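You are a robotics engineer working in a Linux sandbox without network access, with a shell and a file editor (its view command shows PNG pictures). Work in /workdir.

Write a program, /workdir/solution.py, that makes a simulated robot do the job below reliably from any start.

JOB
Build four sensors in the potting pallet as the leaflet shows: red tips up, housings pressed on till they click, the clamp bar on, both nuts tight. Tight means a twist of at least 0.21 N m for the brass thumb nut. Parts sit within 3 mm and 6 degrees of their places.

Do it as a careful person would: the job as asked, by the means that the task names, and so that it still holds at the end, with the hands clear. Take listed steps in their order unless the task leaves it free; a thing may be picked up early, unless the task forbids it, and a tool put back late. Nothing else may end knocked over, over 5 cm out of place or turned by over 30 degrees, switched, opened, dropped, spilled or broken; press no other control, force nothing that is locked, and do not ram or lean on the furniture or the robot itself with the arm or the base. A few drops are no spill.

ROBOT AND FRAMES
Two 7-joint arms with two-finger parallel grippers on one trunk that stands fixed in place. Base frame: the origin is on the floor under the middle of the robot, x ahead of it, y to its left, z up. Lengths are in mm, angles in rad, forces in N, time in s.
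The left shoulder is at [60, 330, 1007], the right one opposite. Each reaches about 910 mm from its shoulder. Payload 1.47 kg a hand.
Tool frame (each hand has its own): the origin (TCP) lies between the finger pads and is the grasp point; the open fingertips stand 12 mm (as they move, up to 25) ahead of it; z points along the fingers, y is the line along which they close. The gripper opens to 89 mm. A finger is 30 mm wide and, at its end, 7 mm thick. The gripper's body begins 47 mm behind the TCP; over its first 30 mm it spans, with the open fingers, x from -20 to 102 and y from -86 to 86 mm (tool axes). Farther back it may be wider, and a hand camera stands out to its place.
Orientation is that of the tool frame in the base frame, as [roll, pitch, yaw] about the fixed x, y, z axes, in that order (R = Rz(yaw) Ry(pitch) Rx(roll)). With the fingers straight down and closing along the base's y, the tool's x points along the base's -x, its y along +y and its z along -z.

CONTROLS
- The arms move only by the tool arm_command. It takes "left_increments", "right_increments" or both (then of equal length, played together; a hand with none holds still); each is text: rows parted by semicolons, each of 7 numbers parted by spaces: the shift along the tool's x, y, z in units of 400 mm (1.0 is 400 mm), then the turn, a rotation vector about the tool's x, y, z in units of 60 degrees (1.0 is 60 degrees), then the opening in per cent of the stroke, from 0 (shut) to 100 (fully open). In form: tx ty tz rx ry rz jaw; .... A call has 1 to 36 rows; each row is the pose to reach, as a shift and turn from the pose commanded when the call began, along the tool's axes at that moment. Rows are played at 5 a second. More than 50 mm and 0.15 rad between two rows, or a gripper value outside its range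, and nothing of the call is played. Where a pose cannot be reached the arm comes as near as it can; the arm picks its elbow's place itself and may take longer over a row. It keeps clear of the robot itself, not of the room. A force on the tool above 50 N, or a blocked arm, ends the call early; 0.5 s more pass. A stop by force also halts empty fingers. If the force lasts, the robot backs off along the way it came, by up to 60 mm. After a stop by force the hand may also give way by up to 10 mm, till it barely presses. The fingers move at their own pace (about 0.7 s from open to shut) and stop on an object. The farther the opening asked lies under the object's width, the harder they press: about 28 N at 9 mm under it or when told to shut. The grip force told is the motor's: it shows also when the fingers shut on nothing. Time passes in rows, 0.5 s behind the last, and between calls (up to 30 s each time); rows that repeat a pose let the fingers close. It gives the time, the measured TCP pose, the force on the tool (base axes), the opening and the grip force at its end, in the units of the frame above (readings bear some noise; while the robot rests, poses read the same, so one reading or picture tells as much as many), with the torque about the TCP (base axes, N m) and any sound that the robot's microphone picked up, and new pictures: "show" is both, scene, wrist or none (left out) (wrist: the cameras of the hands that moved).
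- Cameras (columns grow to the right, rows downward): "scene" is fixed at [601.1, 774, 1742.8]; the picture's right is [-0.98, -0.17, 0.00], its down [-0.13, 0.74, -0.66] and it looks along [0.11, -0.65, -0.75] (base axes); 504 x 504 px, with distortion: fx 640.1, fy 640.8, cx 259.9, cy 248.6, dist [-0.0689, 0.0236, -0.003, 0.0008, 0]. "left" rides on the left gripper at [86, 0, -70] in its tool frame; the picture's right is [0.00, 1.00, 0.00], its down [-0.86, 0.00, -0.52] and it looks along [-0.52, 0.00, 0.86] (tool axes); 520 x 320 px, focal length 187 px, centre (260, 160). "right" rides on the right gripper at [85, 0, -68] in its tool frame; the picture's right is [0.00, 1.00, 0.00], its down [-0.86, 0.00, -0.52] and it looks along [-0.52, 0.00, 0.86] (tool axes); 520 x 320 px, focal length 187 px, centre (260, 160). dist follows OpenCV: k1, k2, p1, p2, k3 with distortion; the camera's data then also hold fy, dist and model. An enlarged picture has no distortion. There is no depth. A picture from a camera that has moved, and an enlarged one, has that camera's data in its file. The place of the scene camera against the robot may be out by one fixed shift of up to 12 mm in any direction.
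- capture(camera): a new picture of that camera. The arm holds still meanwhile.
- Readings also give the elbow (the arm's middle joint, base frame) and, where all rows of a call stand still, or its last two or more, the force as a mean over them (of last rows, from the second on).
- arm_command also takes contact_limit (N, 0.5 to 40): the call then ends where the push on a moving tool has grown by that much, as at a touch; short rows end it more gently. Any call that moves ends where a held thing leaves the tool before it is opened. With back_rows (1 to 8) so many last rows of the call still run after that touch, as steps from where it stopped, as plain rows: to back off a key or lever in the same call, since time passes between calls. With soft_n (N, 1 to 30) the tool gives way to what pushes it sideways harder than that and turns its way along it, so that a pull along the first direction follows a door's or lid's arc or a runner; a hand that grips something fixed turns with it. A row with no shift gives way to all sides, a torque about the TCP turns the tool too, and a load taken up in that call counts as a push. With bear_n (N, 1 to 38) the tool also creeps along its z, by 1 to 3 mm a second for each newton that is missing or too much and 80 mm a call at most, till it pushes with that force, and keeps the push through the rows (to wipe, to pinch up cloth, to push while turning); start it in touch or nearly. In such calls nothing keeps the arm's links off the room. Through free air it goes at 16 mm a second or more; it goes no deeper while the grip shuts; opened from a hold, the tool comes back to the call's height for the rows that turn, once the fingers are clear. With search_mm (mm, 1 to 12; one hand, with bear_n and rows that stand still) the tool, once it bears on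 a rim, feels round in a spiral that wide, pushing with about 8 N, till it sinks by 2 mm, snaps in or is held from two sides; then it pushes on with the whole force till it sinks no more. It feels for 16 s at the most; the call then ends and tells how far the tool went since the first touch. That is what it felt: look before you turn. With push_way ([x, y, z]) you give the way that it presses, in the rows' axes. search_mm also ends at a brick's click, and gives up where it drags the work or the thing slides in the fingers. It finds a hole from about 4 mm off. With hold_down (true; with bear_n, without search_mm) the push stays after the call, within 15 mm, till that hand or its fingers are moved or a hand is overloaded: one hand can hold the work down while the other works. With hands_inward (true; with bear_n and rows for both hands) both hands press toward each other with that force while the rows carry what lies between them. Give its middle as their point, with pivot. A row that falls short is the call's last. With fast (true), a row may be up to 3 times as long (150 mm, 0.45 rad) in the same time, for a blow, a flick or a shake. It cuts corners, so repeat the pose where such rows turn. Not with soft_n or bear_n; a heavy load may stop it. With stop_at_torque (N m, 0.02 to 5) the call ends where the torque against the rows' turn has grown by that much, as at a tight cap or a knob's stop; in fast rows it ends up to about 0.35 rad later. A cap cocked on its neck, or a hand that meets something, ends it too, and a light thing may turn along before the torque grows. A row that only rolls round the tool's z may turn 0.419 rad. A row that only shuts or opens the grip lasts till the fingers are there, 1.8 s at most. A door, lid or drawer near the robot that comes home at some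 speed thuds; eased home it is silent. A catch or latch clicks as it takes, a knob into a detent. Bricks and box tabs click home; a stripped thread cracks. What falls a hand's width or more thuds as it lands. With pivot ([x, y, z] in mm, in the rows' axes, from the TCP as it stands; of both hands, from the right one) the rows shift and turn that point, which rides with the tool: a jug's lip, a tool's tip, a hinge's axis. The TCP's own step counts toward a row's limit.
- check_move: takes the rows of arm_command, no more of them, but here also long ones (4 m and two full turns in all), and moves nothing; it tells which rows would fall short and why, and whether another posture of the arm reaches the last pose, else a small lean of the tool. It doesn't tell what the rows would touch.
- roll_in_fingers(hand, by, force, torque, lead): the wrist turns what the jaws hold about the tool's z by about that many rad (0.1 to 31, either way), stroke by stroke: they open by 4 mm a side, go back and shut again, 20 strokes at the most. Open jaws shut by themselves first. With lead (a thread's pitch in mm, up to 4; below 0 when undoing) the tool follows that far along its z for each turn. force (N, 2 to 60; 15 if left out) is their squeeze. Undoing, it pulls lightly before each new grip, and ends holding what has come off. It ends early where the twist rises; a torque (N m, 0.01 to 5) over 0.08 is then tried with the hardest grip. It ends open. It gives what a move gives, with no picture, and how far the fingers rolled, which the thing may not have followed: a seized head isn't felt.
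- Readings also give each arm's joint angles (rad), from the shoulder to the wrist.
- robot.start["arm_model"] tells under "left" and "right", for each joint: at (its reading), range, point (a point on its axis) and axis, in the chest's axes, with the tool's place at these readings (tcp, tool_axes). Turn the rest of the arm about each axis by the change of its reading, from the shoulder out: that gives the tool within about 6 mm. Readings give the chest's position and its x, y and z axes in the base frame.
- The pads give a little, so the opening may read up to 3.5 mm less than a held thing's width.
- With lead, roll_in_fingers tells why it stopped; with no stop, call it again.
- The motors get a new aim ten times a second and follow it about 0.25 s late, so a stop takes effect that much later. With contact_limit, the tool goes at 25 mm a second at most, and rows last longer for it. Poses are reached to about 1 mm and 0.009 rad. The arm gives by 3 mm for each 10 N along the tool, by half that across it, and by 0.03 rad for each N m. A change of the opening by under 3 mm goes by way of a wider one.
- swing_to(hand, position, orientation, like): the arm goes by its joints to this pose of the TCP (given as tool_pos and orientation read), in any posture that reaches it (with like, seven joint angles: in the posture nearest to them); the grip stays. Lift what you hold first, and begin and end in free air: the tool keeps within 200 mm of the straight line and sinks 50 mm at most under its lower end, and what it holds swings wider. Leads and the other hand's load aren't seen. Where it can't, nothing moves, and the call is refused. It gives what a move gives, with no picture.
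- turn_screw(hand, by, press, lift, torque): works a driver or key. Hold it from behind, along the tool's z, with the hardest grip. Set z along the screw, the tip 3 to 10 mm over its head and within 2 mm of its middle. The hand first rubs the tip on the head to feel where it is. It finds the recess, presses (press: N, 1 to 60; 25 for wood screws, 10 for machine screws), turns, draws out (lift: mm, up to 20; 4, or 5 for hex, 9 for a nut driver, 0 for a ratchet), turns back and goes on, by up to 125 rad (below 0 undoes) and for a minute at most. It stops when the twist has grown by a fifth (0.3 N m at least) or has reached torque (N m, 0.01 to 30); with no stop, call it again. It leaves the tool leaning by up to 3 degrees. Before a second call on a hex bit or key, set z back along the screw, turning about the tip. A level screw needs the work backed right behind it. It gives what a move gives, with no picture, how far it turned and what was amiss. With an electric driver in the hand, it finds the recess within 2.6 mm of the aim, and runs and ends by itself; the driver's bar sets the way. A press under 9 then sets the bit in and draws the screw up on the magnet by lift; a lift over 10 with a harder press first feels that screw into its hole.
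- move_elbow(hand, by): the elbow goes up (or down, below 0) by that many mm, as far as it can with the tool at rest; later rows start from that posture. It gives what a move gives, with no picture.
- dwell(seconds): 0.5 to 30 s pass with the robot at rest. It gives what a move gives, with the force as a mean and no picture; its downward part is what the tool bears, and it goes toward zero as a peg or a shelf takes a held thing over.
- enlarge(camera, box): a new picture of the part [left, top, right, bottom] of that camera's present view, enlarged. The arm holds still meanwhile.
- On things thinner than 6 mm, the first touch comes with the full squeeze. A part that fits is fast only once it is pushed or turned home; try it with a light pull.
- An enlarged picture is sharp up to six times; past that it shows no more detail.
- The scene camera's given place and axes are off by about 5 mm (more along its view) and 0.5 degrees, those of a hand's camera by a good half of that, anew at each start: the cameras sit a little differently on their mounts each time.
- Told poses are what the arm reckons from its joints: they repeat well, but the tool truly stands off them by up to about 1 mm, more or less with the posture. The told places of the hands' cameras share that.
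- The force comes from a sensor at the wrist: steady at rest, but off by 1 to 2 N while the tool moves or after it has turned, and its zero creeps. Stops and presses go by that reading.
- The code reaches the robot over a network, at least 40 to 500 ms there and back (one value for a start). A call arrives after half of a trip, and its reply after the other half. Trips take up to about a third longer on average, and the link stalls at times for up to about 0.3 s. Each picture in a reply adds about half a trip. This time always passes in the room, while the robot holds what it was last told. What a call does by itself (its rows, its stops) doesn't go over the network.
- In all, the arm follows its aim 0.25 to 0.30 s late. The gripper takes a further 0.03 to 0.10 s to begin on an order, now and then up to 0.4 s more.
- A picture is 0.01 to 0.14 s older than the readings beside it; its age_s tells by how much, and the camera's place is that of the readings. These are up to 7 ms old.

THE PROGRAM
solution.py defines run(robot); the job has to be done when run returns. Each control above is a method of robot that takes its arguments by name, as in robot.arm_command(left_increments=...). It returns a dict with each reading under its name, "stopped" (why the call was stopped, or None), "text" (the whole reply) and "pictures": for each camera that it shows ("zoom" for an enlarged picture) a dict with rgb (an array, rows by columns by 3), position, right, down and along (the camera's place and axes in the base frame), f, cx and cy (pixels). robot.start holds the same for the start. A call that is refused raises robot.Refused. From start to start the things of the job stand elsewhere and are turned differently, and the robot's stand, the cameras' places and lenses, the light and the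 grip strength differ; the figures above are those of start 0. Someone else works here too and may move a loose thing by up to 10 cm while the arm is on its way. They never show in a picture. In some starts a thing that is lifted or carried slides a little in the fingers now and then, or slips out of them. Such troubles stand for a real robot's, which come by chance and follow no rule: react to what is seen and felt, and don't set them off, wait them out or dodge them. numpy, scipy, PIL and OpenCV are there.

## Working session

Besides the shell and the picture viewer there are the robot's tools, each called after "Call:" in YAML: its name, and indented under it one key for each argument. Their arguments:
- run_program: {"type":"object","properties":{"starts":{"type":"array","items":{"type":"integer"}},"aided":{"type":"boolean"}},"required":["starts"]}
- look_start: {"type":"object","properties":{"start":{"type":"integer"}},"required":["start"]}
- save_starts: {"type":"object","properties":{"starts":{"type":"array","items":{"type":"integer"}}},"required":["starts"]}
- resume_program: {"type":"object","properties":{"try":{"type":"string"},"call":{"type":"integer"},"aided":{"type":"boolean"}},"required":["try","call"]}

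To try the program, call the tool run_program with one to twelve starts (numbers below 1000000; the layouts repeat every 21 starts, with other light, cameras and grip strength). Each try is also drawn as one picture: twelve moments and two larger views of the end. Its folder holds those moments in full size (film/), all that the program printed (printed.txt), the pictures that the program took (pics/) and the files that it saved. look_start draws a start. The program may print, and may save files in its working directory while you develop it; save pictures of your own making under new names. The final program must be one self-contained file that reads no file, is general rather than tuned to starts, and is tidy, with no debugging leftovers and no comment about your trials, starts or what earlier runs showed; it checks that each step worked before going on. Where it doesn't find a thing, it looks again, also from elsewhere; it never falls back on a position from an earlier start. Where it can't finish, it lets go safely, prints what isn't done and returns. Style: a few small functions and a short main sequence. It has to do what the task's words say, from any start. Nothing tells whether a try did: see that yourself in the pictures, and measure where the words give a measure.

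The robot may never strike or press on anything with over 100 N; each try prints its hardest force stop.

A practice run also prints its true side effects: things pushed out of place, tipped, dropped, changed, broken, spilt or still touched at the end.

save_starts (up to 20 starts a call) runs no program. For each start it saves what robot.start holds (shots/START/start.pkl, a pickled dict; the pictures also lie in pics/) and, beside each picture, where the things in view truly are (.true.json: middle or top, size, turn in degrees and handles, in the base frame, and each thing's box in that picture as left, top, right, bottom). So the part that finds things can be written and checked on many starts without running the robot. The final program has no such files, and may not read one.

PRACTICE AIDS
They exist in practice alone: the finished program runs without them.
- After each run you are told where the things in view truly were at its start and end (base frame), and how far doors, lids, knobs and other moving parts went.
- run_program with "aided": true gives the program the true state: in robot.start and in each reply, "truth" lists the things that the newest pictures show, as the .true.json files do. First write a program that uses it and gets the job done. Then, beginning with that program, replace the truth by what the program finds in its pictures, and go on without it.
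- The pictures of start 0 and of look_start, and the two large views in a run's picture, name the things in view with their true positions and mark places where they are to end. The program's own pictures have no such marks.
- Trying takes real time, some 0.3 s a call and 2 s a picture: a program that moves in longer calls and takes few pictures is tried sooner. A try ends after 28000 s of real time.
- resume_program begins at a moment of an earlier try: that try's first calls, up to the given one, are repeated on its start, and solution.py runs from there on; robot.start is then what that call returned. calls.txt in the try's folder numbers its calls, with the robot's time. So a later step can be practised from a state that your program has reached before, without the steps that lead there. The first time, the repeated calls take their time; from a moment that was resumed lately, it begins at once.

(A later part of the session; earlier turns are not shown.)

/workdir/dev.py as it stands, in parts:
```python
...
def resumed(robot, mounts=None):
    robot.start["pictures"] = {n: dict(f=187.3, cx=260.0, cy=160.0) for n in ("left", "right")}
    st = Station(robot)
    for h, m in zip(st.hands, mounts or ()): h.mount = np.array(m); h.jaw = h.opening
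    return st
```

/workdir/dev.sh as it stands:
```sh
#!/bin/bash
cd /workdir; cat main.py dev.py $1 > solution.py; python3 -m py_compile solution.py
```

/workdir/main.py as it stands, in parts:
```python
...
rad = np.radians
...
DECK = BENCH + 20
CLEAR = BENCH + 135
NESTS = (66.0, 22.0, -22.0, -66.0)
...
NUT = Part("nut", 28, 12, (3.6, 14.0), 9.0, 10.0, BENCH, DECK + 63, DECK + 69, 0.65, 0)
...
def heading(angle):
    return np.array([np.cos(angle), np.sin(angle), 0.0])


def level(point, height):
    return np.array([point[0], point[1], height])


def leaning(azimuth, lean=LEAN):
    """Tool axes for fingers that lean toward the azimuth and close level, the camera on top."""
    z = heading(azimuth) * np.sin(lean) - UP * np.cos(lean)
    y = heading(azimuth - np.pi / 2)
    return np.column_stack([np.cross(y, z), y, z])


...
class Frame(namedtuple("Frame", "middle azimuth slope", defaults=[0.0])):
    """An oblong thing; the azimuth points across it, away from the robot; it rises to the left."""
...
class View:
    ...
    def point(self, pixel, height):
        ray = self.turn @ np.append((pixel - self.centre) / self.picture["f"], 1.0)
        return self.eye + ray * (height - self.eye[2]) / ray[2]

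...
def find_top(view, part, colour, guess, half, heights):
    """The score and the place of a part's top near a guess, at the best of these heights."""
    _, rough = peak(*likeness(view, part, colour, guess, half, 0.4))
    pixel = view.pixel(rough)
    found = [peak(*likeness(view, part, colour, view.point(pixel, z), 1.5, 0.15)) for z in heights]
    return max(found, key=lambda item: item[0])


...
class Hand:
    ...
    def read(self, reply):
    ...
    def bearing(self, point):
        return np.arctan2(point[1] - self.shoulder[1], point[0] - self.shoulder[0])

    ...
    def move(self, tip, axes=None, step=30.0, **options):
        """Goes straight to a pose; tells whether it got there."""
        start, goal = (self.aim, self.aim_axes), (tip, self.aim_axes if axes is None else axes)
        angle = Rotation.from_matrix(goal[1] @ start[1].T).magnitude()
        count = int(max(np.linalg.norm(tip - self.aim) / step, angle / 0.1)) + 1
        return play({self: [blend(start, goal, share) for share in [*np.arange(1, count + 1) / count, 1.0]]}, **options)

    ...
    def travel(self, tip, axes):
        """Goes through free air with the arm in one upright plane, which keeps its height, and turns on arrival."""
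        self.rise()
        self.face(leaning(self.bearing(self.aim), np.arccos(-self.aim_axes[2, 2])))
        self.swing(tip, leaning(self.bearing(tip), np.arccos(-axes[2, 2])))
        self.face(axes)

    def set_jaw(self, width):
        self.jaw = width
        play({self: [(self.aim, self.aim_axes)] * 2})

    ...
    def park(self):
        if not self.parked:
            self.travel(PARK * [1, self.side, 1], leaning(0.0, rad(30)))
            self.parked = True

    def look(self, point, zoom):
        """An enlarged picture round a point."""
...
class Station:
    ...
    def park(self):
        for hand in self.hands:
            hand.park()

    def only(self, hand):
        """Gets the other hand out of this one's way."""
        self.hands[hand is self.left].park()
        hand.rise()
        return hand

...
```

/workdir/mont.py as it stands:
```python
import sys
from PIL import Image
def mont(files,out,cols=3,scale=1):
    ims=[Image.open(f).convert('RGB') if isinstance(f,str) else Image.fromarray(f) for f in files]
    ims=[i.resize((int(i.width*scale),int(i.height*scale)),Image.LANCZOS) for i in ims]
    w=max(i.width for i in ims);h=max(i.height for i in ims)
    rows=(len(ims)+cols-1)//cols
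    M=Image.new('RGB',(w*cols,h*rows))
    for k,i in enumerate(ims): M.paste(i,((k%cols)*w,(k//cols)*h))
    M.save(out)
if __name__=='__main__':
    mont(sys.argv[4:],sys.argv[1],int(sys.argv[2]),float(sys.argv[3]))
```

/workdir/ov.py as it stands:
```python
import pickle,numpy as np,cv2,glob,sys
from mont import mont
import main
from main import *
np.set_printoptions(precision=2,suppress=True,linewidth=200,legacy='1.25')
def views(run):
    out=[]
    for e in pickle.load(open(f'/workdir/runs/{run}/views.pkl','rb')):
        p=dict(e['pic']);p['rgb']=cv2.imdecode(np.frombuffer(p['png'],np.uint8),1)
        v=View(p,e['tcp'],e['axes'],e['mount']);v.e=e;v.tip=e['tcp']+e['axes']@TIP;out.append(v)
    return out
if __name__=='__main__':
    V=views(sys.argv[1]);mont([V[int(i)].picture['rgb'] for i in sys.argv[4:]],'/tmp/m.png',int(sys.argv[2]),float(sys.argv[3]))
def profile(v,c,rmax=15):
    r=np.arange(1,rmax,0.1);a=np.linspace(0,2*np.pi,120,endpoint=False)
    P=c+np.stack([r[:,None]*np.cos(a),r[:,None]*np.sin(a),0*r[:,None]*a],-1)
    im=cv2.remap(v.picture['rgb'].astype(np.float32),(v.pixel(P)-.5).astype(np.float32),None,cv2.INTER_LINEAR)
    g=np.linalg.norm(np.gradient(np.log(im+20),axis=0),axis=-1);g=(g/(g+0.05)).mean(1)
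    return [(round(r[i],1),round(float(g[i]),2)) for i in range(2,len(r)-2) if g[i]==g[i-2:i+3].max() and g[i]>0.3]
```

Call:
run_program:
  starts: [1,4,12]
  aided: true

```text
start 1: the program ran to its end; ended at 425 s after 237 calls; force stops 0; side effects: pot nut0 on the floor; picture: runs/024_start1/film.png
truly, at the start (base frame, mm): potting pallet middle [753.0, 17.0, 784.0], turned -88.0 degrees; sensor foot middle [782.0, 325.0, 772.0], turned -126.0 degrees; red-tipped core middle [735.0, 359.0, 765.0], turned -126.0 degrees; yellow coil middle [630.0, -221.0, 759.0], turned -121.0 degrees; sensor foot middle [756.0, 290.0, 772.0], turned -126.0 degrees; red-tipped core middle [709.0, 324.0, 765.0], turned -126.0 degrees; blue coil middle [652.0, -183.0, 759.0], turned -121.0 degrees; sensor foot middle [731.0, 254.0, 772.0], turned -126.0 degrees; red-tipped core middle [684.0, 288.0, 765.0], turned -126.0 degrees; blue coil middle [584.0, -296.0, 759.0], turned -121.0 degrees; sensor foot middle [705.0, 218.0, 772.0], turned -126.0 degrees; red-tipped core middle [658.0, 252.0, 765.0], turned -126.0 degrees; yellow coil middle [607.0, -258.0, 759.0], turned -121.0 degrees; clamp bar middle [872.0, -49.0, 756.0], turned -93.0 degrees; yellow sensor housing middle [634.0, -326.0, 773.0], turned -121.0 degrees; blue sensor housing middle [657.0, -288.0, 773.0], turned -121.0 degrees
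truly, at the end (base frame, mm): potting pallet middle [753.0, 17.0, 784.0], turned -88.0 degrees; sensor foot middle [609.0, 104.0, 753.0], turned -149.0 degrees; red-tipped core middle [735.0, 359.0, 765.0], turned -126.0 degrees; yellow coil middle [630.0, -221.0, 759.0], turned -121.0 degrees; sensor foot middle [750.0, 286.0, 772.0], turned -133.0 degrees; red-tipped core middle [627.0, 184.0, 745.0], turned 139.0 degrees; blue coil middle [620.0, -67.0, 749.0], turned 1.0 degrees; sensor foot middle [731.0, 254.0, 772.0], turned -126.0 degrees; red-tipped core middle [684.0, 288.0, 765.0], turned -126.0 degrees; blue coil middle [584.0, -296.0, 759.0], turned -121.0 degrees; sensor foot middle [705.0, 218.0, 772.0], turned -126.0 degrees; red-tipped core middle [658.0, 252.0, 765.0], turned -126.0 degrees; yellow coil middle [600.0, -261.0, 759.0], turned -113.0 degrees; clamp bar middle [872.0, -49.0, 756.0], turned -93.0 degrees; yellow sensor housing middle [791.0, -174.0, 753.0], turned -23.0 degrees; blue sensor housing middle [657.0, -288.0, 773.0], turned -121.0 degrees
sensor foot [609.0, 104.0, 753.0] 158 -149.0 [737.0, 769.0]
red-tipped core [627.0, 184.0, 745.0] 90 139.0 [738.0, 752.0]
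blue coil [620.0, -67.0, 749.0] 90 1.0 [738.0, 761.0]
yellow sensor housing [791.0, -174.0, 753.0] 90 -23.0 [738.0, 768.0]

start 4: the program ran to its end; ended at 416 s after 231 calls; force stops 0; side effects: pot foot2 on the floor; picture: runs/024_start4/film.png
truly, at the start (base frame, mm): potting pallet middle [754.0, 6.0, 784.0], turned -85.0 degrees; sensor foot middle [674.0, 350.0, 772.0], turned -91.0 degrees; red-tipped core middle [616.0, 351.0, 765.0], turned -91.0 degrees; yellow coil middle [706.0, -286.0, 759.0], turned -87.0 degrees; sensor foot middle [673.0, 306.0, 772.0], turned -91.0 degrees; red-tipped core middle [615.0, 307.0, 765.0], turned -91.0 degrees; blue coil middle [704.0, -242.0, 759.0], turned -87.0 degrees; sensor foot middle [672.0, 262.0, 772.0], turned -91.0 degrees; red-tipped core middle [614.0, 263.0, 765.0], turned -91.0 degrees; blue coil middle [711.0, -374.0, 759.0], turned -87.0 degrees; sensor foot middle [671.0, 218.0, 772.0], turned -91.0 degrees; red-tipped core middle [613.0, 219.0, 765.0], turned -91.0 degrees; yellow coil middle [709.0, -330.0, 759.0], turned -87.0 degrees; clamp bar middle [850.0, 0.0, 756.0], turned -90.0 degrees; yellow sensor housing middle [769.0, -371.0, 773.0], turned -87.0 degrees; blue sensor housing middle [767.0, -327.0, 773.0], turned -87.0 degrees
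truly, at the end (base frame, mm): potting pallet middle [754.0, 6.0, 784.0], turned -85.0 degrees; sensor foot middle [668.0, 350.0, 772.0], turned -97.0 degrees; red-tipped core middle [616.0, 351.0, 765.0], turned -91.0 degrees; yellow coil middle [699.0, -286.0, 759.0], turned -113.0 degrees; sensor foot middle [673.0, 306.0, 772.0], turned -91.0 degrees; red-tipped core middle [562.0, 44.0, 745.0], turned -108.0 degrees; blue coil middle [704.0, -50.0, 749.0], turned -35.0 degrees; sensor foot middle [372.0, -1403.0, 13.0], turned -85.0 degrees; red-tipped core middle [614.0, 263.0, 765.0], turned -91.0 degrees; blue coil middle [711.0, -374.0, 759.0], turned -87.0 degrees; sensor foot middle [671.0, 218.0, 772.0], turned -91.0 degrees; red-tipped core middle [613.0, 219.0, 765.0], turned -91.0 degrees; yellow coil middle [709.0, -330.0, 759.0], turned -87.0 degrees; clamp bar middle [850.0, 0.0, 756.0], turned -90.0 degrees; yellow sensor housing middle [769.0, -371.0, 773.0], turned -87.0 degrees; blue sensor housing middle [767.0, -327.0, 773.0], turned -87.0 degrees
red-tipped core [562.0, 44.0, 745.0] 90 -108.0 [740.0, 750.0]
blue coil [704.0, -50.0, 749.0] 90 -35.0 [738.0, 761.0]
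sensor foot [372.0, -1403.0, 13.0] 90 -85.0 [-3.0, 30.0]

start 12: the program ran to its end; ended at 469 s after 232 calls; force stops 0; side effects: pot nut1 on the floor; picture: runs/024_start12/film.png
truly, at the start (base frame, mm): potting pallet middle [732.0, 13.0, 784.0], turned -84.0 degrees; sensor foot middle [681.0, 334.0, 772.0], turned -88.0 degrees; red-tipped core middle [623.0, 332.0, 765.0], turned -88.0 degrees; yellow coil middle [580.0, -245.0, 759.0], turned -96.0 degrees; sensor foot middle [682.0, 290.0, 772.0], turned -88.0 degrees; red-tipped core middle [625.0, 288.0, 765.0], turned -88.0 degrees; blue coil middle [584.0, -201.0, 759.0], turned -96.0 degrees; sensor foot middle [684.0, 246.0, 772.0], turned -88.0 degrees; red-tipped core middle [626.0, 244.0, 765.0], turned -88.0 degrees; blue coil middle [571.0, -333.0, 759.0], turned -96.0 degrees; sensor foot middle [685.0, 202.0, 772.0], turned -88.0 degrees; red-tipped core middle [627.0, 200.0, 765.0], turned -88.0 degrees; yellow coil middle [575.0, -289.0, 759.0], turned -96.0 degrees; clamp bar middle [839.0, -58.0, 756.0], turned -90.0 degrees; yellow sensor housing middle [629.0, -338.0, 773.0], turned -96.0 degrees; blue sensor housing middle [633.0, -295.0, 773.0], turned -96.0 degrees
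truly, at the end (base frame, mm): potting pallet middle [732.0, 13.0, 784.0], turned -84.0 degrees; sensor foot middle [681.0, 333.0, 772.0], turned -88.0 degrees; red-tipped core middle [623.0, 331.0, 765.0], turned -88.0 degrees; yellow coil middle [580.0, -245.0, 759.0], turned -96.0 degrees; sensor foot middle [679.0, 287.0, 772.0], turned -64.0 degrees; red-tipped core middle [624.0, 287.0, 765.0], turned -88.0 degrees; blue coil middle [609.0, -47.0, 750.0], turned -1.0 degrees; sensor foot middle [684.0, 245.0, 772.0], turned -88.0 degrees; red-tipped core middle [605.0, 12.0, 759.0], turned -120.0 degrees; blue coil middle [571.0, -333.0, 759.0], turned -96.0 degrees; sensor foot middle [595.0, 111.0, 753.0], turned 179.0 degrees; red-tipped core middle [627.0, 199.0, 765.0], turned -88.0 degrees; yellow coil middle [569.0, -288.0, 759.0], turned -115.0 degrees; clamp bar middle [839.0, -58.0, 756.0], turned -90.0 degrees; yellow sensor housing middle [601.0, -94.0, 765.0], turned -80.0 degrees; blue sensor housing middle [633.0, -295.0, 773.0], turned -96.0 degrees
blue coil [609.0, -47.0, 750.0] 90 -1.0 [736.0, 763.0]
red-tipped core [605.0, 12.0, 759.0] 90 -120.0 [752.0, 766.0]
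sensor foot [595.0, 111.0, 753.0] 90 179.0 [736.0, 770.0]
```

```bash
cd /workdir && python3 - <<'E'
from ov import *
ims=[]
for run in ('024_start1','024_start4','024_start12'):
    V=views(run); ims+=[v.picture['rgb'] for v in V if v.e['by']=='trial']
mont(ims,'/tmp/m.png',3,1)
E
grep -h "NOTE" runs/024*/log.txt | cut -c1-150
```

```text
[94 t150 v15] NOTE drop foot [-0.13  0.28 -0.82] [ 0.78  0.99 -0.38  1.09 -0.14  1.5  -0.86]
[110 t179 v16] NOTE drop foot [ 0.   -0.61 -0.28] [-0.11  0.63  0.22  1.48 -0.19  0.7   0.11]
[123 t201 v17] NOTE drop core [-0.3   0.37  0.3 ] [ 0.91  0.55 -0.52  1.69  0.36  0.82 -0.23]
[145 t246 v20] NOTE drop coil [-0.03  0.23 -0.3 ] [ 0.71  1.19 -0.08  0.66 -0.37  1.7  -0.82]
[161 t277 v21] NOTE drop housing [ 0.21 -0.09 -0.39] [ 0.4   0.47  0.01  1.73 -0.01  0.77  0.  ]
[177 t303 v22] NOTE drop coil [0.27 0.08 0.22] [ 0.69  0.19 -0.56  2.16  0.2   0.47 -0.14]
[196 t344 v25] NOTE drop nut [-0.25  0.12  0.38] [ 0.93  0.62 -0.59  1.5   0.39  1.04 -0.23]
[216 t392 v31] NOTE refused [-0.01 -0.23  0.01  2.4   0.01  0.45 -0.01]
[217 t396 v31] NOTE fell short left [-6.51  9.25 -0.82] [-0.1 -0.4  0.4] [ 0.41  1.11  0.18  0.43 -0.17  1.17  0.04]
[94 t168 v15] NOTE drop foot [-0.35  0.15  0.  ] [ 0.84  1.01 -0.44  1.08 -0.1   1.49 -0.89]
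[108 t196 v16] NOTE drop foot [-0.06  0.46  0.13] [ 0.08  0.38 -0.01  1.86  0.01  0.56 -0.01]
[121 t222 v17] NOTE drop core [ 0.24  0.72 -0.08] [ 1.05  0.51 -0.61  1.78  0.39  0.8  -0.25]
[141 t272 v20] NOTE drop coil [-0.3   0.01 -0.03] [ 0.68  1.2   0.02  0.66 -0.46  1.71 -0.8 ]
[157 t304 v21] NOTE drop housing [-0.39  0.22 -0.11] [ 0.07  0.45  0.38  1.79 -0.24  0.76  0.15]
[171 t330 v22] NOTE drop coil [-0.44  0.43  0.22] [ 0.06  0.06  0.02  2.29 -0.01  0.44  0.01]
[192 t378 v25] NOTE drop nut [0.08 0.3  0.38] [ 0.73  0.76 -0.22  1.17  0.17  1.14 -0.08]
[213 t433 v31] NOTE refused [ 0.   -0.23  0.    2.4  -0.    0.44  0.  ]
[214 t437 v31] NOTE fell short left [-6.51  8.94 -0.02] [0.1 0.  0.1] [ 0.41  1.11  0.16  0.42 -0.16  1.18  0.04]
[92 t145 v15] NOTE drop foot [-0.15  0.03 -0.18] [ 0.8   0.97 -0.38  1.14 -0.15  1.47 -0.85]
[107 t171 v16] NOTE drop foot [-0.57 -0.23  0.12] [ 0.01  0.34 -0.04  1.91  0.02  0.53 -0.02]
[120 t192 v17] NOTE drop core [ 0.33  0.13 -0.38] [ 1.03  0.5  -0.59  1.78  0.39  0.79 -0.25]
[140 t235 v20] NOTE drop coil [1.41 3.52 0.19] [ 0.71  1.2  -0.03  0.64 -0.39  1.68 -0.77]
[156 t263 v21] NOTE drop housing [-0.03 -0.36 -0.54] [-0.07  0.45  0.47  1.81 -0.29  0.77  0.19]
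[170 t285 v22] NOTE drop coil [ 0.07 -0.49  0.53] [ 0.07  0.45 -0.    1.75  0.    0.59 -0.  ]
[189 t323 v25] NOTE drop nut [-0.41 -0.08  0.1 ] [ 0.6   0.59 -0.02  1.44  0.01  1.03 -0.01]
[209 t372 v31] NOTE refused [-0.01 -0.23  0.01  2.4   0.01  0.45 -0.  ]
[210 t375 v31] NOTE fell short left [-6.15  8.21  0.67] [0.3 0.3 0.3] [ 0.42  1.11  0.13  0.41 -0.14  1.18  0.03]
[222 t398 v35] NOTE refused [ 0.37  0.51  0.01  1.93 -0.24 -0.08  0.21]
[224 t408 v35] NOTE fell short right [ 66.91 277.73   0.1 ] [ 1.4 -0.5  0.9] [-1.23  1.36  0.35  0.43 -0.16  0.6  -0.25]
```

View /tmp/m.png

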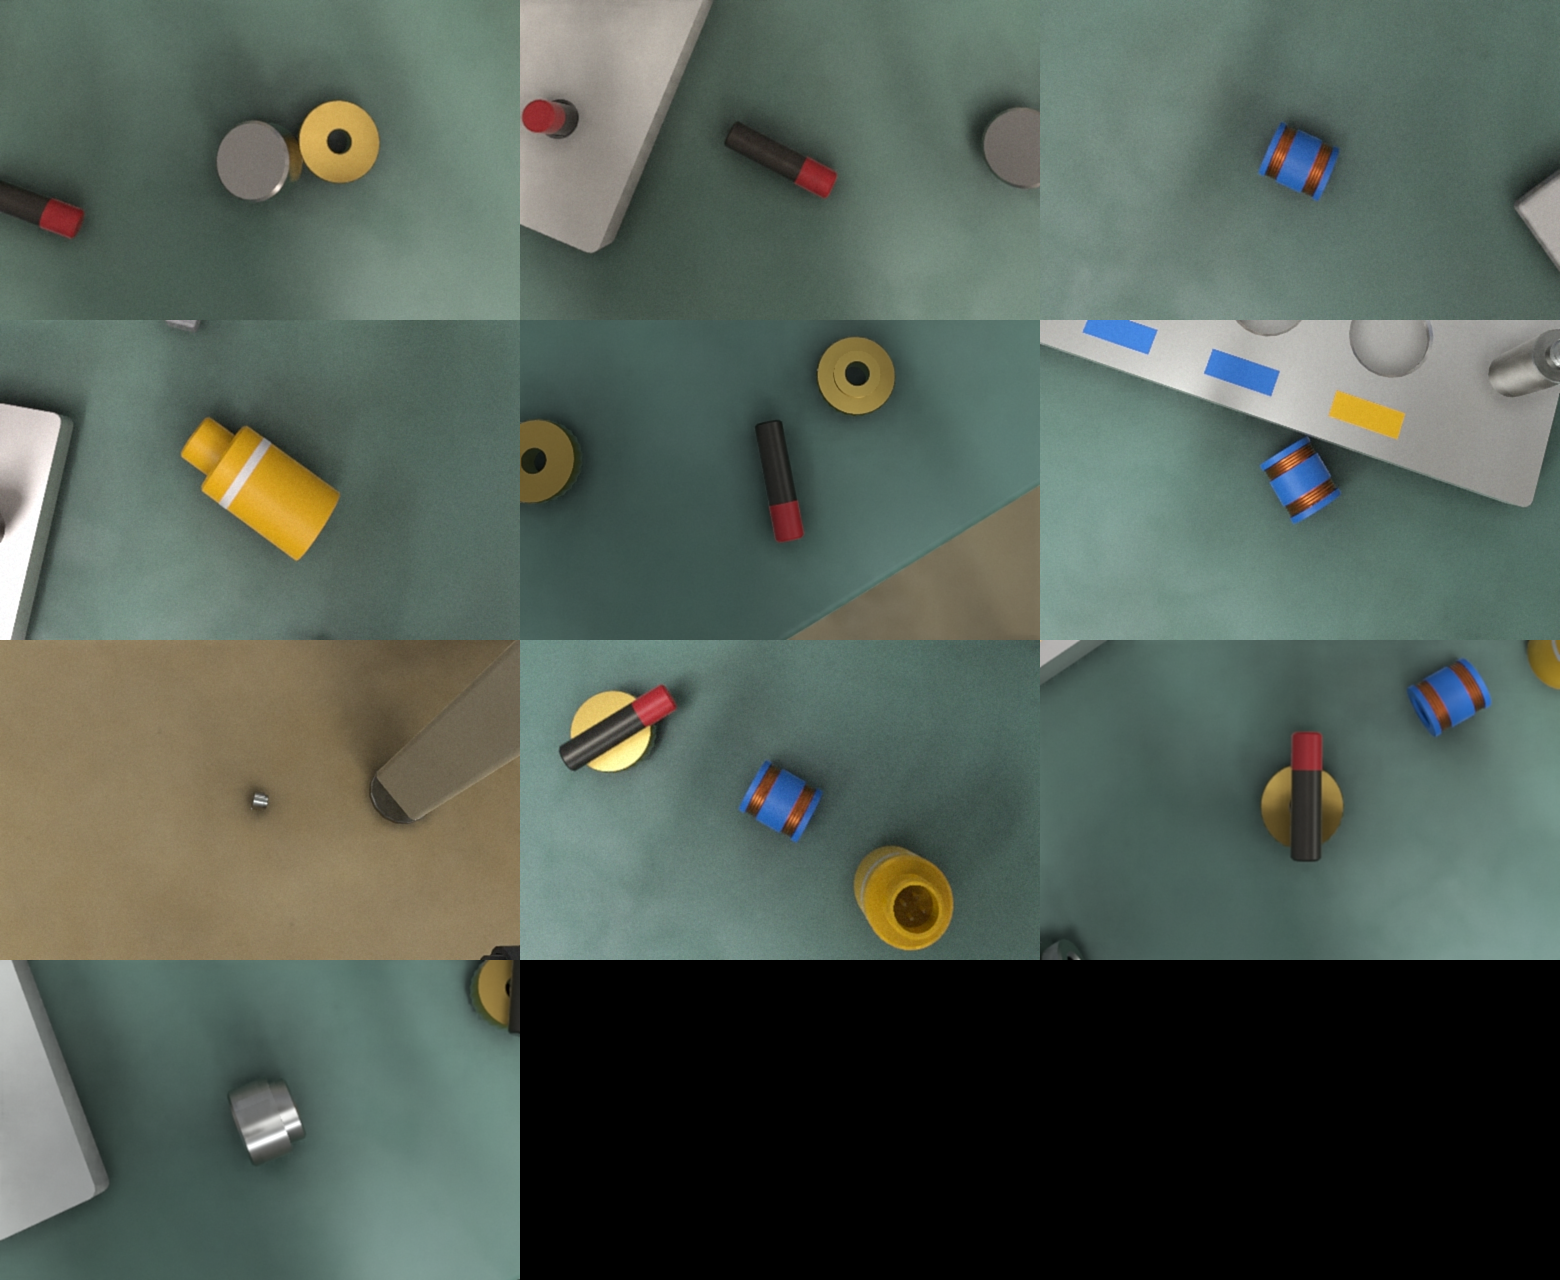

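```bash
cd /workdir && grep -h calibrated runs/024_start4/log.txt runs/023_start13/log.txt runs/023_start14/log.txt runs/024_start1/log.txt runs/024_start12/log.txt; grep survey runs/024_start4/log.txt | tail -4 | cut -c1-300; python3 - <<'E'
from ov import *
V=views('024_start4'); T=[v for v in V if v.e['by']=='trial']
p=T[0].point(np.array([337.,55.]),754); print(p)
for z in (750,754): print(z,profile(T[0],T[0].point(np.array([337.,53.]),z),16))
V=views('023_start13')
for i in (90,95):
    v=V[i]; sc,t=find_top(v,NUT,'brass',level(v.e['point'],754),14,[754]); print(sc,profile(v,t,16))
print(V[97].point(np.array([281.,236.]),750))
V=views('024_start1'); T=[v for v in V if v.e['by']=='trial']; v=T[0]
print(profile(v,v.point(np.array([253.,160.]),763),16))
E
```

```text
[34 t48 v5] calibrated left [8, 8, 8, 8, 8] [-2.91  2.51 -1.31  0.14 -0.1   0.2  -3.63 -1.09 -0.37  0.29] 0.05
[68 t93 v11] calibrated right [8, 8, 8, 8, 8] [ 2.25 -1.39  2.32 -0.06  0.01 -0.13  2.    2.07  0.2   0.51] 0.07
[34 t60 v5] calibrated left [8, 8, 8, 8, 8] [ 1.36  4.57  5.45 -0.18  0.22 -0.25  1.17 -6.32 -1.47  0.52] 0.06
[68 t116 v11] calibrated right [8, 8, 8, 8, 8] [-0.86  0.4  -1.65  0.37 -0.04  0.51  0.02 -0.32 -1.39  0.06] 0.05
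[34 t54 v5] calibrated left [8, 8, 8, 8, 8] [ 4.31  5.37 -4.51  0.12 -0.39 -0.77  0.74 -4.79 -1.13  0.32] 0.05
[68 t101 v11] calibrated right [8, 8, 8, 8, 8] [-3.69 -2.06 -2.11  0.61 -0.    0.61 -2.68  0.88 -1.66 -1.06] 0.07
[34 t48 v5] calibrated left [8, 8, 8, 8, 8] [ 0.24 -1.51 -1.77 -0.45 -0.14  0.22 -0.52  2.38 -0.35  0.17] 0.07
[68 t94 v11] calibrated right [8, 8, 8, 8, 8] [ 1.14 -1.09 -0.2   0.27  0.12  0.46  1.22  1.76 -0.86 -0.06] 0.04
[34 t56 v5] calibrated left [8, 8, 8, 8, 8] [-0.75 -0.08  3.07  0.65 -0.4  -1.39  3.13  0.74  2.2  -0.47] 0.11
[68 t110 v11] calibrated right [8, 8, 8, 8, 8] [-0.75  3.37 -0.44  0.47  0.37 -0.48  2.29 -4.03  1.48  0.4 ] 0.06
[196 t331 v27] survey (680, 285) foog:1.14@673,306,762 nutb:1.09@607,111,740 foog:1.09@668,349,762 foog:1.05@671,218,762 corr:1.04@616,351,745 corr:1.01@613,219,745 corr:0.99@614,263,745 foog:0.74@614,307,740 foog:0.58@741,86,762
[201 t345 v29] survey (610, 0) nutb:1.09@608,113,740 nutb:1.05@580,3,740
[207 t359 v31] survey (680, -285) houb:1.27@766,-325,748 houb:1.24@764,-283,748 houy:1.11@769,-369,748 coiy:1.08@699,-286,748 coiy:1.05@709,-330,748 coib:1.03@712,-375,748
[215 t379 v33] survey (820, 0) foog:0.57@850,-23,740 foog:0.54@873,-87,740 foog:0.53@825,85,740 foog:0.53@849,-67,740 foog:0.51@874,85,740 foog:0.50@825,-87,740
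[579.49   3.86 754.  ]
750 [(4.2, 0.84), (8.1, 0.33), (13.3, 0.45), (14.1, 0.46)]
754 [(4.1, 0.84), (8.0, 0.33), (13.1, 0.45), (13.9, 0.47)]
0.4568715 [(1.7, 0.31), (2.1, 0.34), (2.8, 0.31), (3.9, 0.81), (13.6, 0.74)]
0.54228055 [(3.9, 0.7), (13.5, 0.58)]
[552.83  25.81 750.  ]
[(12.1, 0.59)]
```

```bash
cd /workdir
python3 - <<'E'
s=open('/workdir/dev.py').read()
s+='''def revived(robot, run):
    """Station for a resumed try, from the figures in its log."""
    st = resumed(robot, run["mounts"]); st.pallet = Frame(np.array([*run["pallet"][:2], DECK]), rad(run["pallet"][2]))
    st.colours = dict(zip(NESTS, ("yellow", "blue", "blue", "yellow")))
    return st
'''
open('/workdir/dev.py','w').write(s)
E
cat > rv.py <<'E'
"""python3 rv.py RUN -> prints a RUN dict for dev.revived"""
import sys,re
L=open(f'/workdir/runs/{sys.argv[1]}/log.txt').read()
m=[[float(x) for x in re.findall(r'-?\d+\.\d*',l.split('] [')[1])[:6]] for l in L.split('\n') if 'calibrated' in l]
p=[l for l in L.split('\n') if '] pallet ' in l][-1]; n=[float(x) for x in re.findall(r'-?\d+\.\d*',p.split('pallet')[1])]
print('RUN =',dict(mounts=m,pallet=[n[0],n[1],n[3]]))
E
(python3 rv.py 024_start4; cat <<'E'
def trial(robot):
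    st = revived(robot, RUN)
    for p in ([579.5, 3.9, 754.], [608, 113, 754.]):
        p = np.array(p)
        for h in st.hands:
            st.only(h); h.travel(level(p, CLEAR), leaning(h.bearing(p))); h.set_jaw(50)
            for back, z in ((0, 835), (40, 835)):
                h.move(level(p - heading(h.bearing(p)) * back, z)); h.look(p, 5)
    st.park()
E
) > t12.py; ./dev.sh t12.py
```

```text
(no output)
```

Call:
resume_program:
  try: "024_start4"
  call: 231

```text
refused: call: 1 to 229 in that try
```

```bash
cd /workdir && python3 ov.py 025_start4 4 0.8 0 1 2 3 4 5 6 7; python3 - <<'E'
from ov import *
V=views('025_start4')
for v in V:
    g=v.e['point']; sc,t=find_top(v,NUT._replace(rings=(4,13.6)),'brass',g,6,[754]); 
    hub=find_top(v,NUT._replace(rings=(8.,)),'brass',t,1.5,[754])[0]
    print(round(sc,2),round(hub,2),profile(v,t,16))
E
```

```text
Traceback (most recent call last):
  File "/workdir/ov.py", line 13, in <module>
    V=views(sys.argv[1]);mont([V[int(i)].picture['rgb'] for i in sys.argv[4:]],'/tmp/m.png',int(sys.argv[2]),float(sys.argv[3]))
  File "/workdir/ov.py", line 8, in views
    for e in pickle.load(open(f'/workdir/runs/{run}/views.pkl','rb')):
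                         ~~~~^^^^^^^^^^^^^^^^^^^^^^^^^^^^^^^^^^^^^^^
FileNotFoundError: [Errno 2] No such file or directory: '/workdir/runs/025_start4/views.pkl'
Traceback (most recent call last):
  File "<stdin>", line 2, in <module>
  File "/workdir/ov.py", line 8, in views
    for e in pickle.load(open(f'/workdir/runs/{run}/views.pkl','rb')):
                         ~~~~^^^^^^^^^^^^^^^^^^^^^^^^^^^^^^^^^^^^^^^
FileNotFoundError: [Errno 2] No such file or directory: '/workdir/runs/025_start4/views.pkl'
```

View /tmp/m.png

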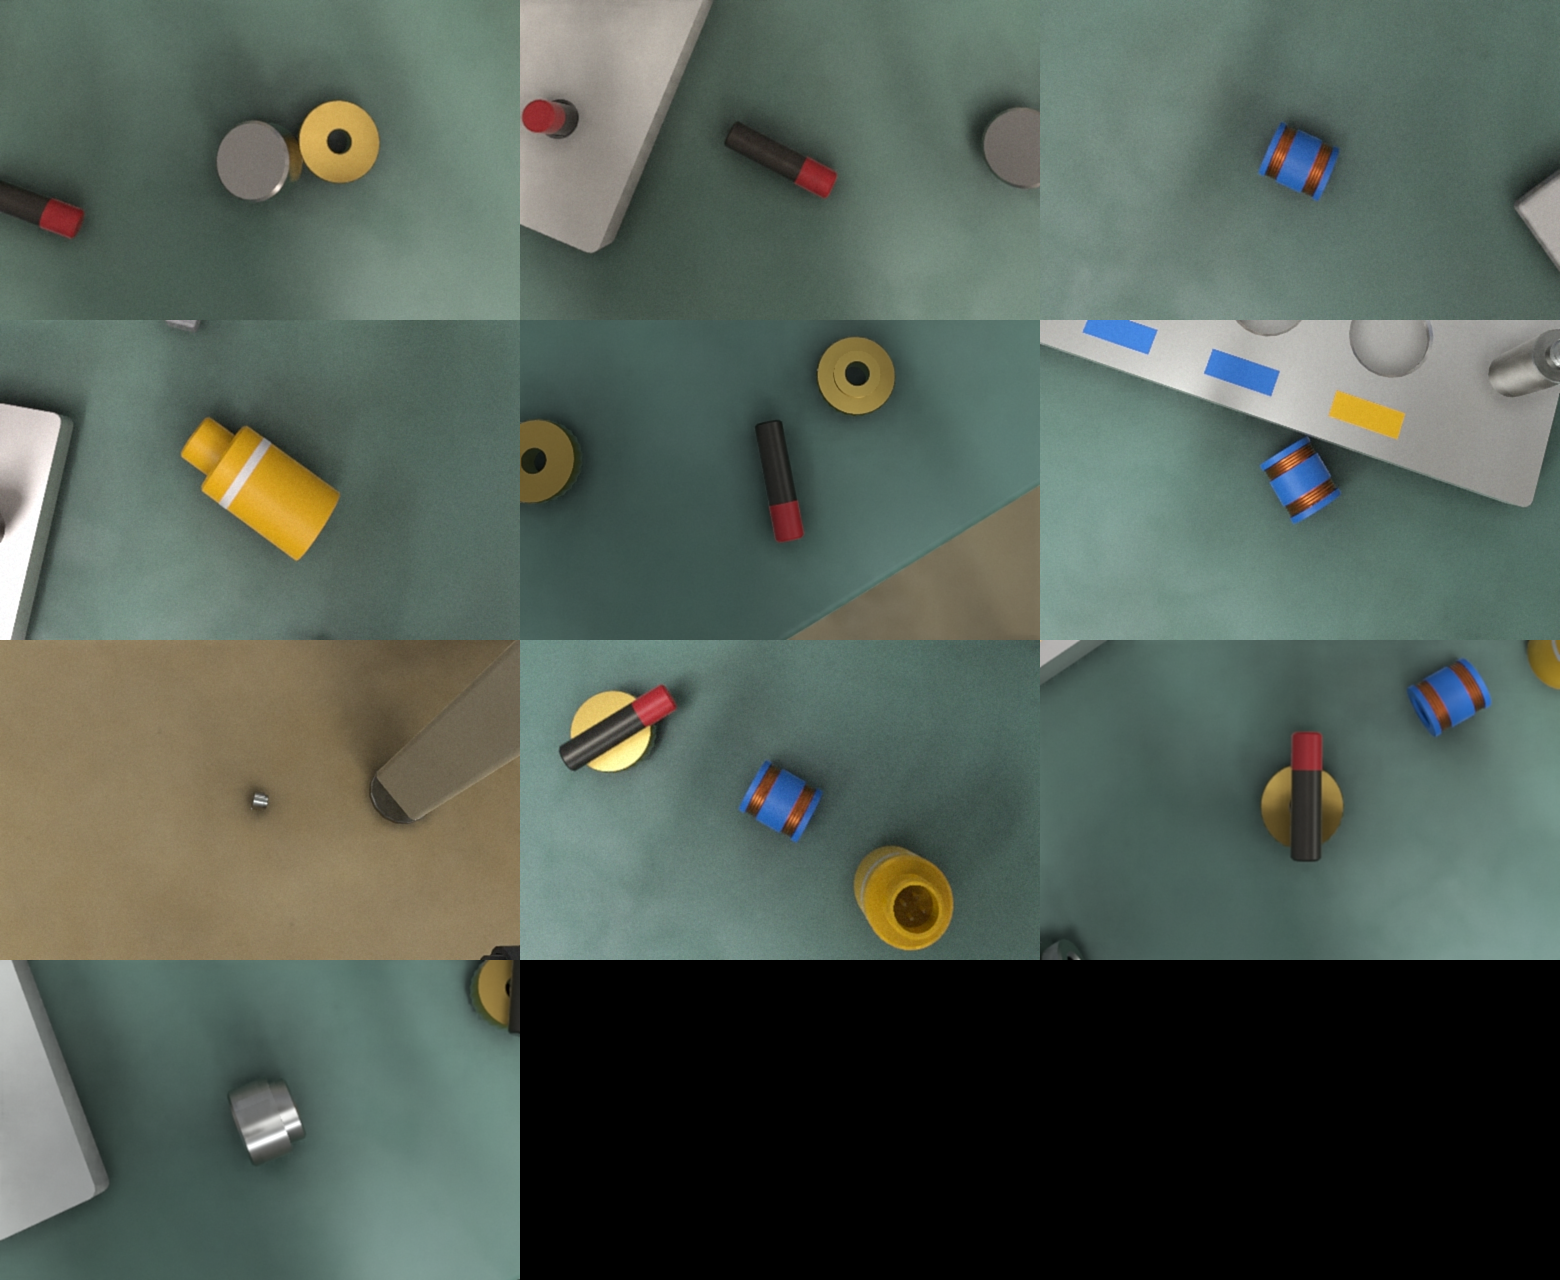

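Call:
resume_program:
  try: "024_start4"
  call: 229

```text
start 4: the program ran to its end; ended at 453 s after 34 calls; force stops 0; side effects: pot foot2 on the floor; picture: runs/025_start4/film.png
truly, at the start (base frame, mm): potting pallet middle [754.0, 6.0, 784.0], turned -85.0 degrees; sensor foot middle [674.0, 350.0, 772.0], turned -91.0 degrees; red-tipped core middle [616.0, 351.0, 765.0], turned -91.0 degrees; yellow coil middle [706.0, -286.0, 759.0], turned -87.0 degrees; sensor foot middle [673.0, 306.0, 772.0], turned -91.0 degrees; red-tipped core middle [615.0, 307.0, 765.0], turned -91.0 degrees; blue coil middle [704.0, -242.0, 759.0], turned -87.0 degrees; sensor foot middle [672.0, 262.0, 772.0], turned -91.0 degrees; red-tipped core middle [614.0, 263.0, 765.0], turned -91.0 degrees; blue coil middle [711.0, -374.0, 759.0], turned -87.0 degrees; sensor foot middle [671.0, 218.0, 772.0], turned -91.0 degrees; red-tipped core middle [613.0, 219.0, 765.0], turned -91.0 degrees; yellow coil middle [709.0, -330.0, 759.0], turned -87.0 degrees; clamp bar middle [850.0, 0.0, 756.0], turned -90.0 degrees; yellow sensor housing middle [769.0, -371.0, 773.0], turned -87.0 degrees; blue sensor housing middle [767.0, -327.0, 773.0], turned -87.0 degrees
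truly, at the end (base frame, mm): potting pallet middle [754.0, 6.0, 784.0], turned -85.0 degrees; sensor foot middle [668.0, 350.0, 772.0], turned -97.0 degrees; red-tipped core middle [616.0, 351.0, 765.0], turned -91.0 degrees; yellow coil middle [699.0, -286.0, 759.0], turned -113.0 degrees; sensor foot middle [673.0, 306.0, 772.0], turned -91.0 degrees; red-tipped core middle [562.0, 44.0, 745.0], turned -108.0 degrees; blue coil middle [704.0, -50.0, 749.0], turned -35.0 degrees; sensor foot middle [372.0, -1403.0, 13.0], turned -85.0 degrees; red-tipped core middle [614.0, 263.0, 765.0], turned -91.0 degrees; blue coil middle [711.0, -374.0, 759.0], turned -87.0 degrees; sensor foot middle [671.0, 218.0, 772.0], turned -91.0 degrees; red-tipped core middle [613.0, 219.0, 765.0], turned -91.0 degrees; yellow coil middle [709.0, -330.0, 759.0], turned -87.0 degrees; clamp bar middle [850.0, 0.0, 756.0], turned -90.0 degrees; yellow sensor housing middle [769.0, -371.0, 773.0], turned -87.0 degrees; blue sensor housing middle [767.0, -327.0, 773.0], turned -87.0 degrees
```

```bash
cd /workdir; python3 ov.py 025_start4 4 0.8 0 1 2 3 4 5 6 7; python3 - <<'E'
from ov import *
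V=views('025_start4')
for v in V:
    g=v.e['point']; sc,t=find_top(v,NUT._replace(rings=(4,13.6)),'brass',g,6,[754]); 
    hub=find_top(v,NUT._replace(rings=(8.,)),'brass',t,1.5,[754])[0]
    print(round(sc,2),round(hub,2),profile(v,t,16))
E
```

```text
0.69 0.14 [(4.1, 0.9), (8.0, 0.34), (13.2, 0.81)]
0.57 0.16 [(4.3, 0.8), (7.8, 0.31), (8.3, 0.31), (13.2, 0.55), (13.5, 0.56)]
0.72 0.26 [(2.0, 0.3), (2.8, 0.35), (3.1, 0.35), (4.2, 0.91), (8.0, 0.39), (13.3, 0.87)]
0.62 0.21 [(2.4, 0.38), (3.1, 0.34), (4.3, 0.84), (7.9, 0.35), (8.2, 0.38), (13.4, 0.63)]
0.76 0.07 [(4.1, 0.91), (13.5, 0.81)]
0.69 0.1 [(4.2, 0.87), (13.5, 0.82)]
0.79 0.15 [(2.3, 0.35), (2.6, 0.35), (4.2, 0.91), (13.6, 0.87)]
0.71 0.1 [(2.1, 0.35), (2.8, 0.32), (4.2, 0.89), (13.5, 0.82)]
```

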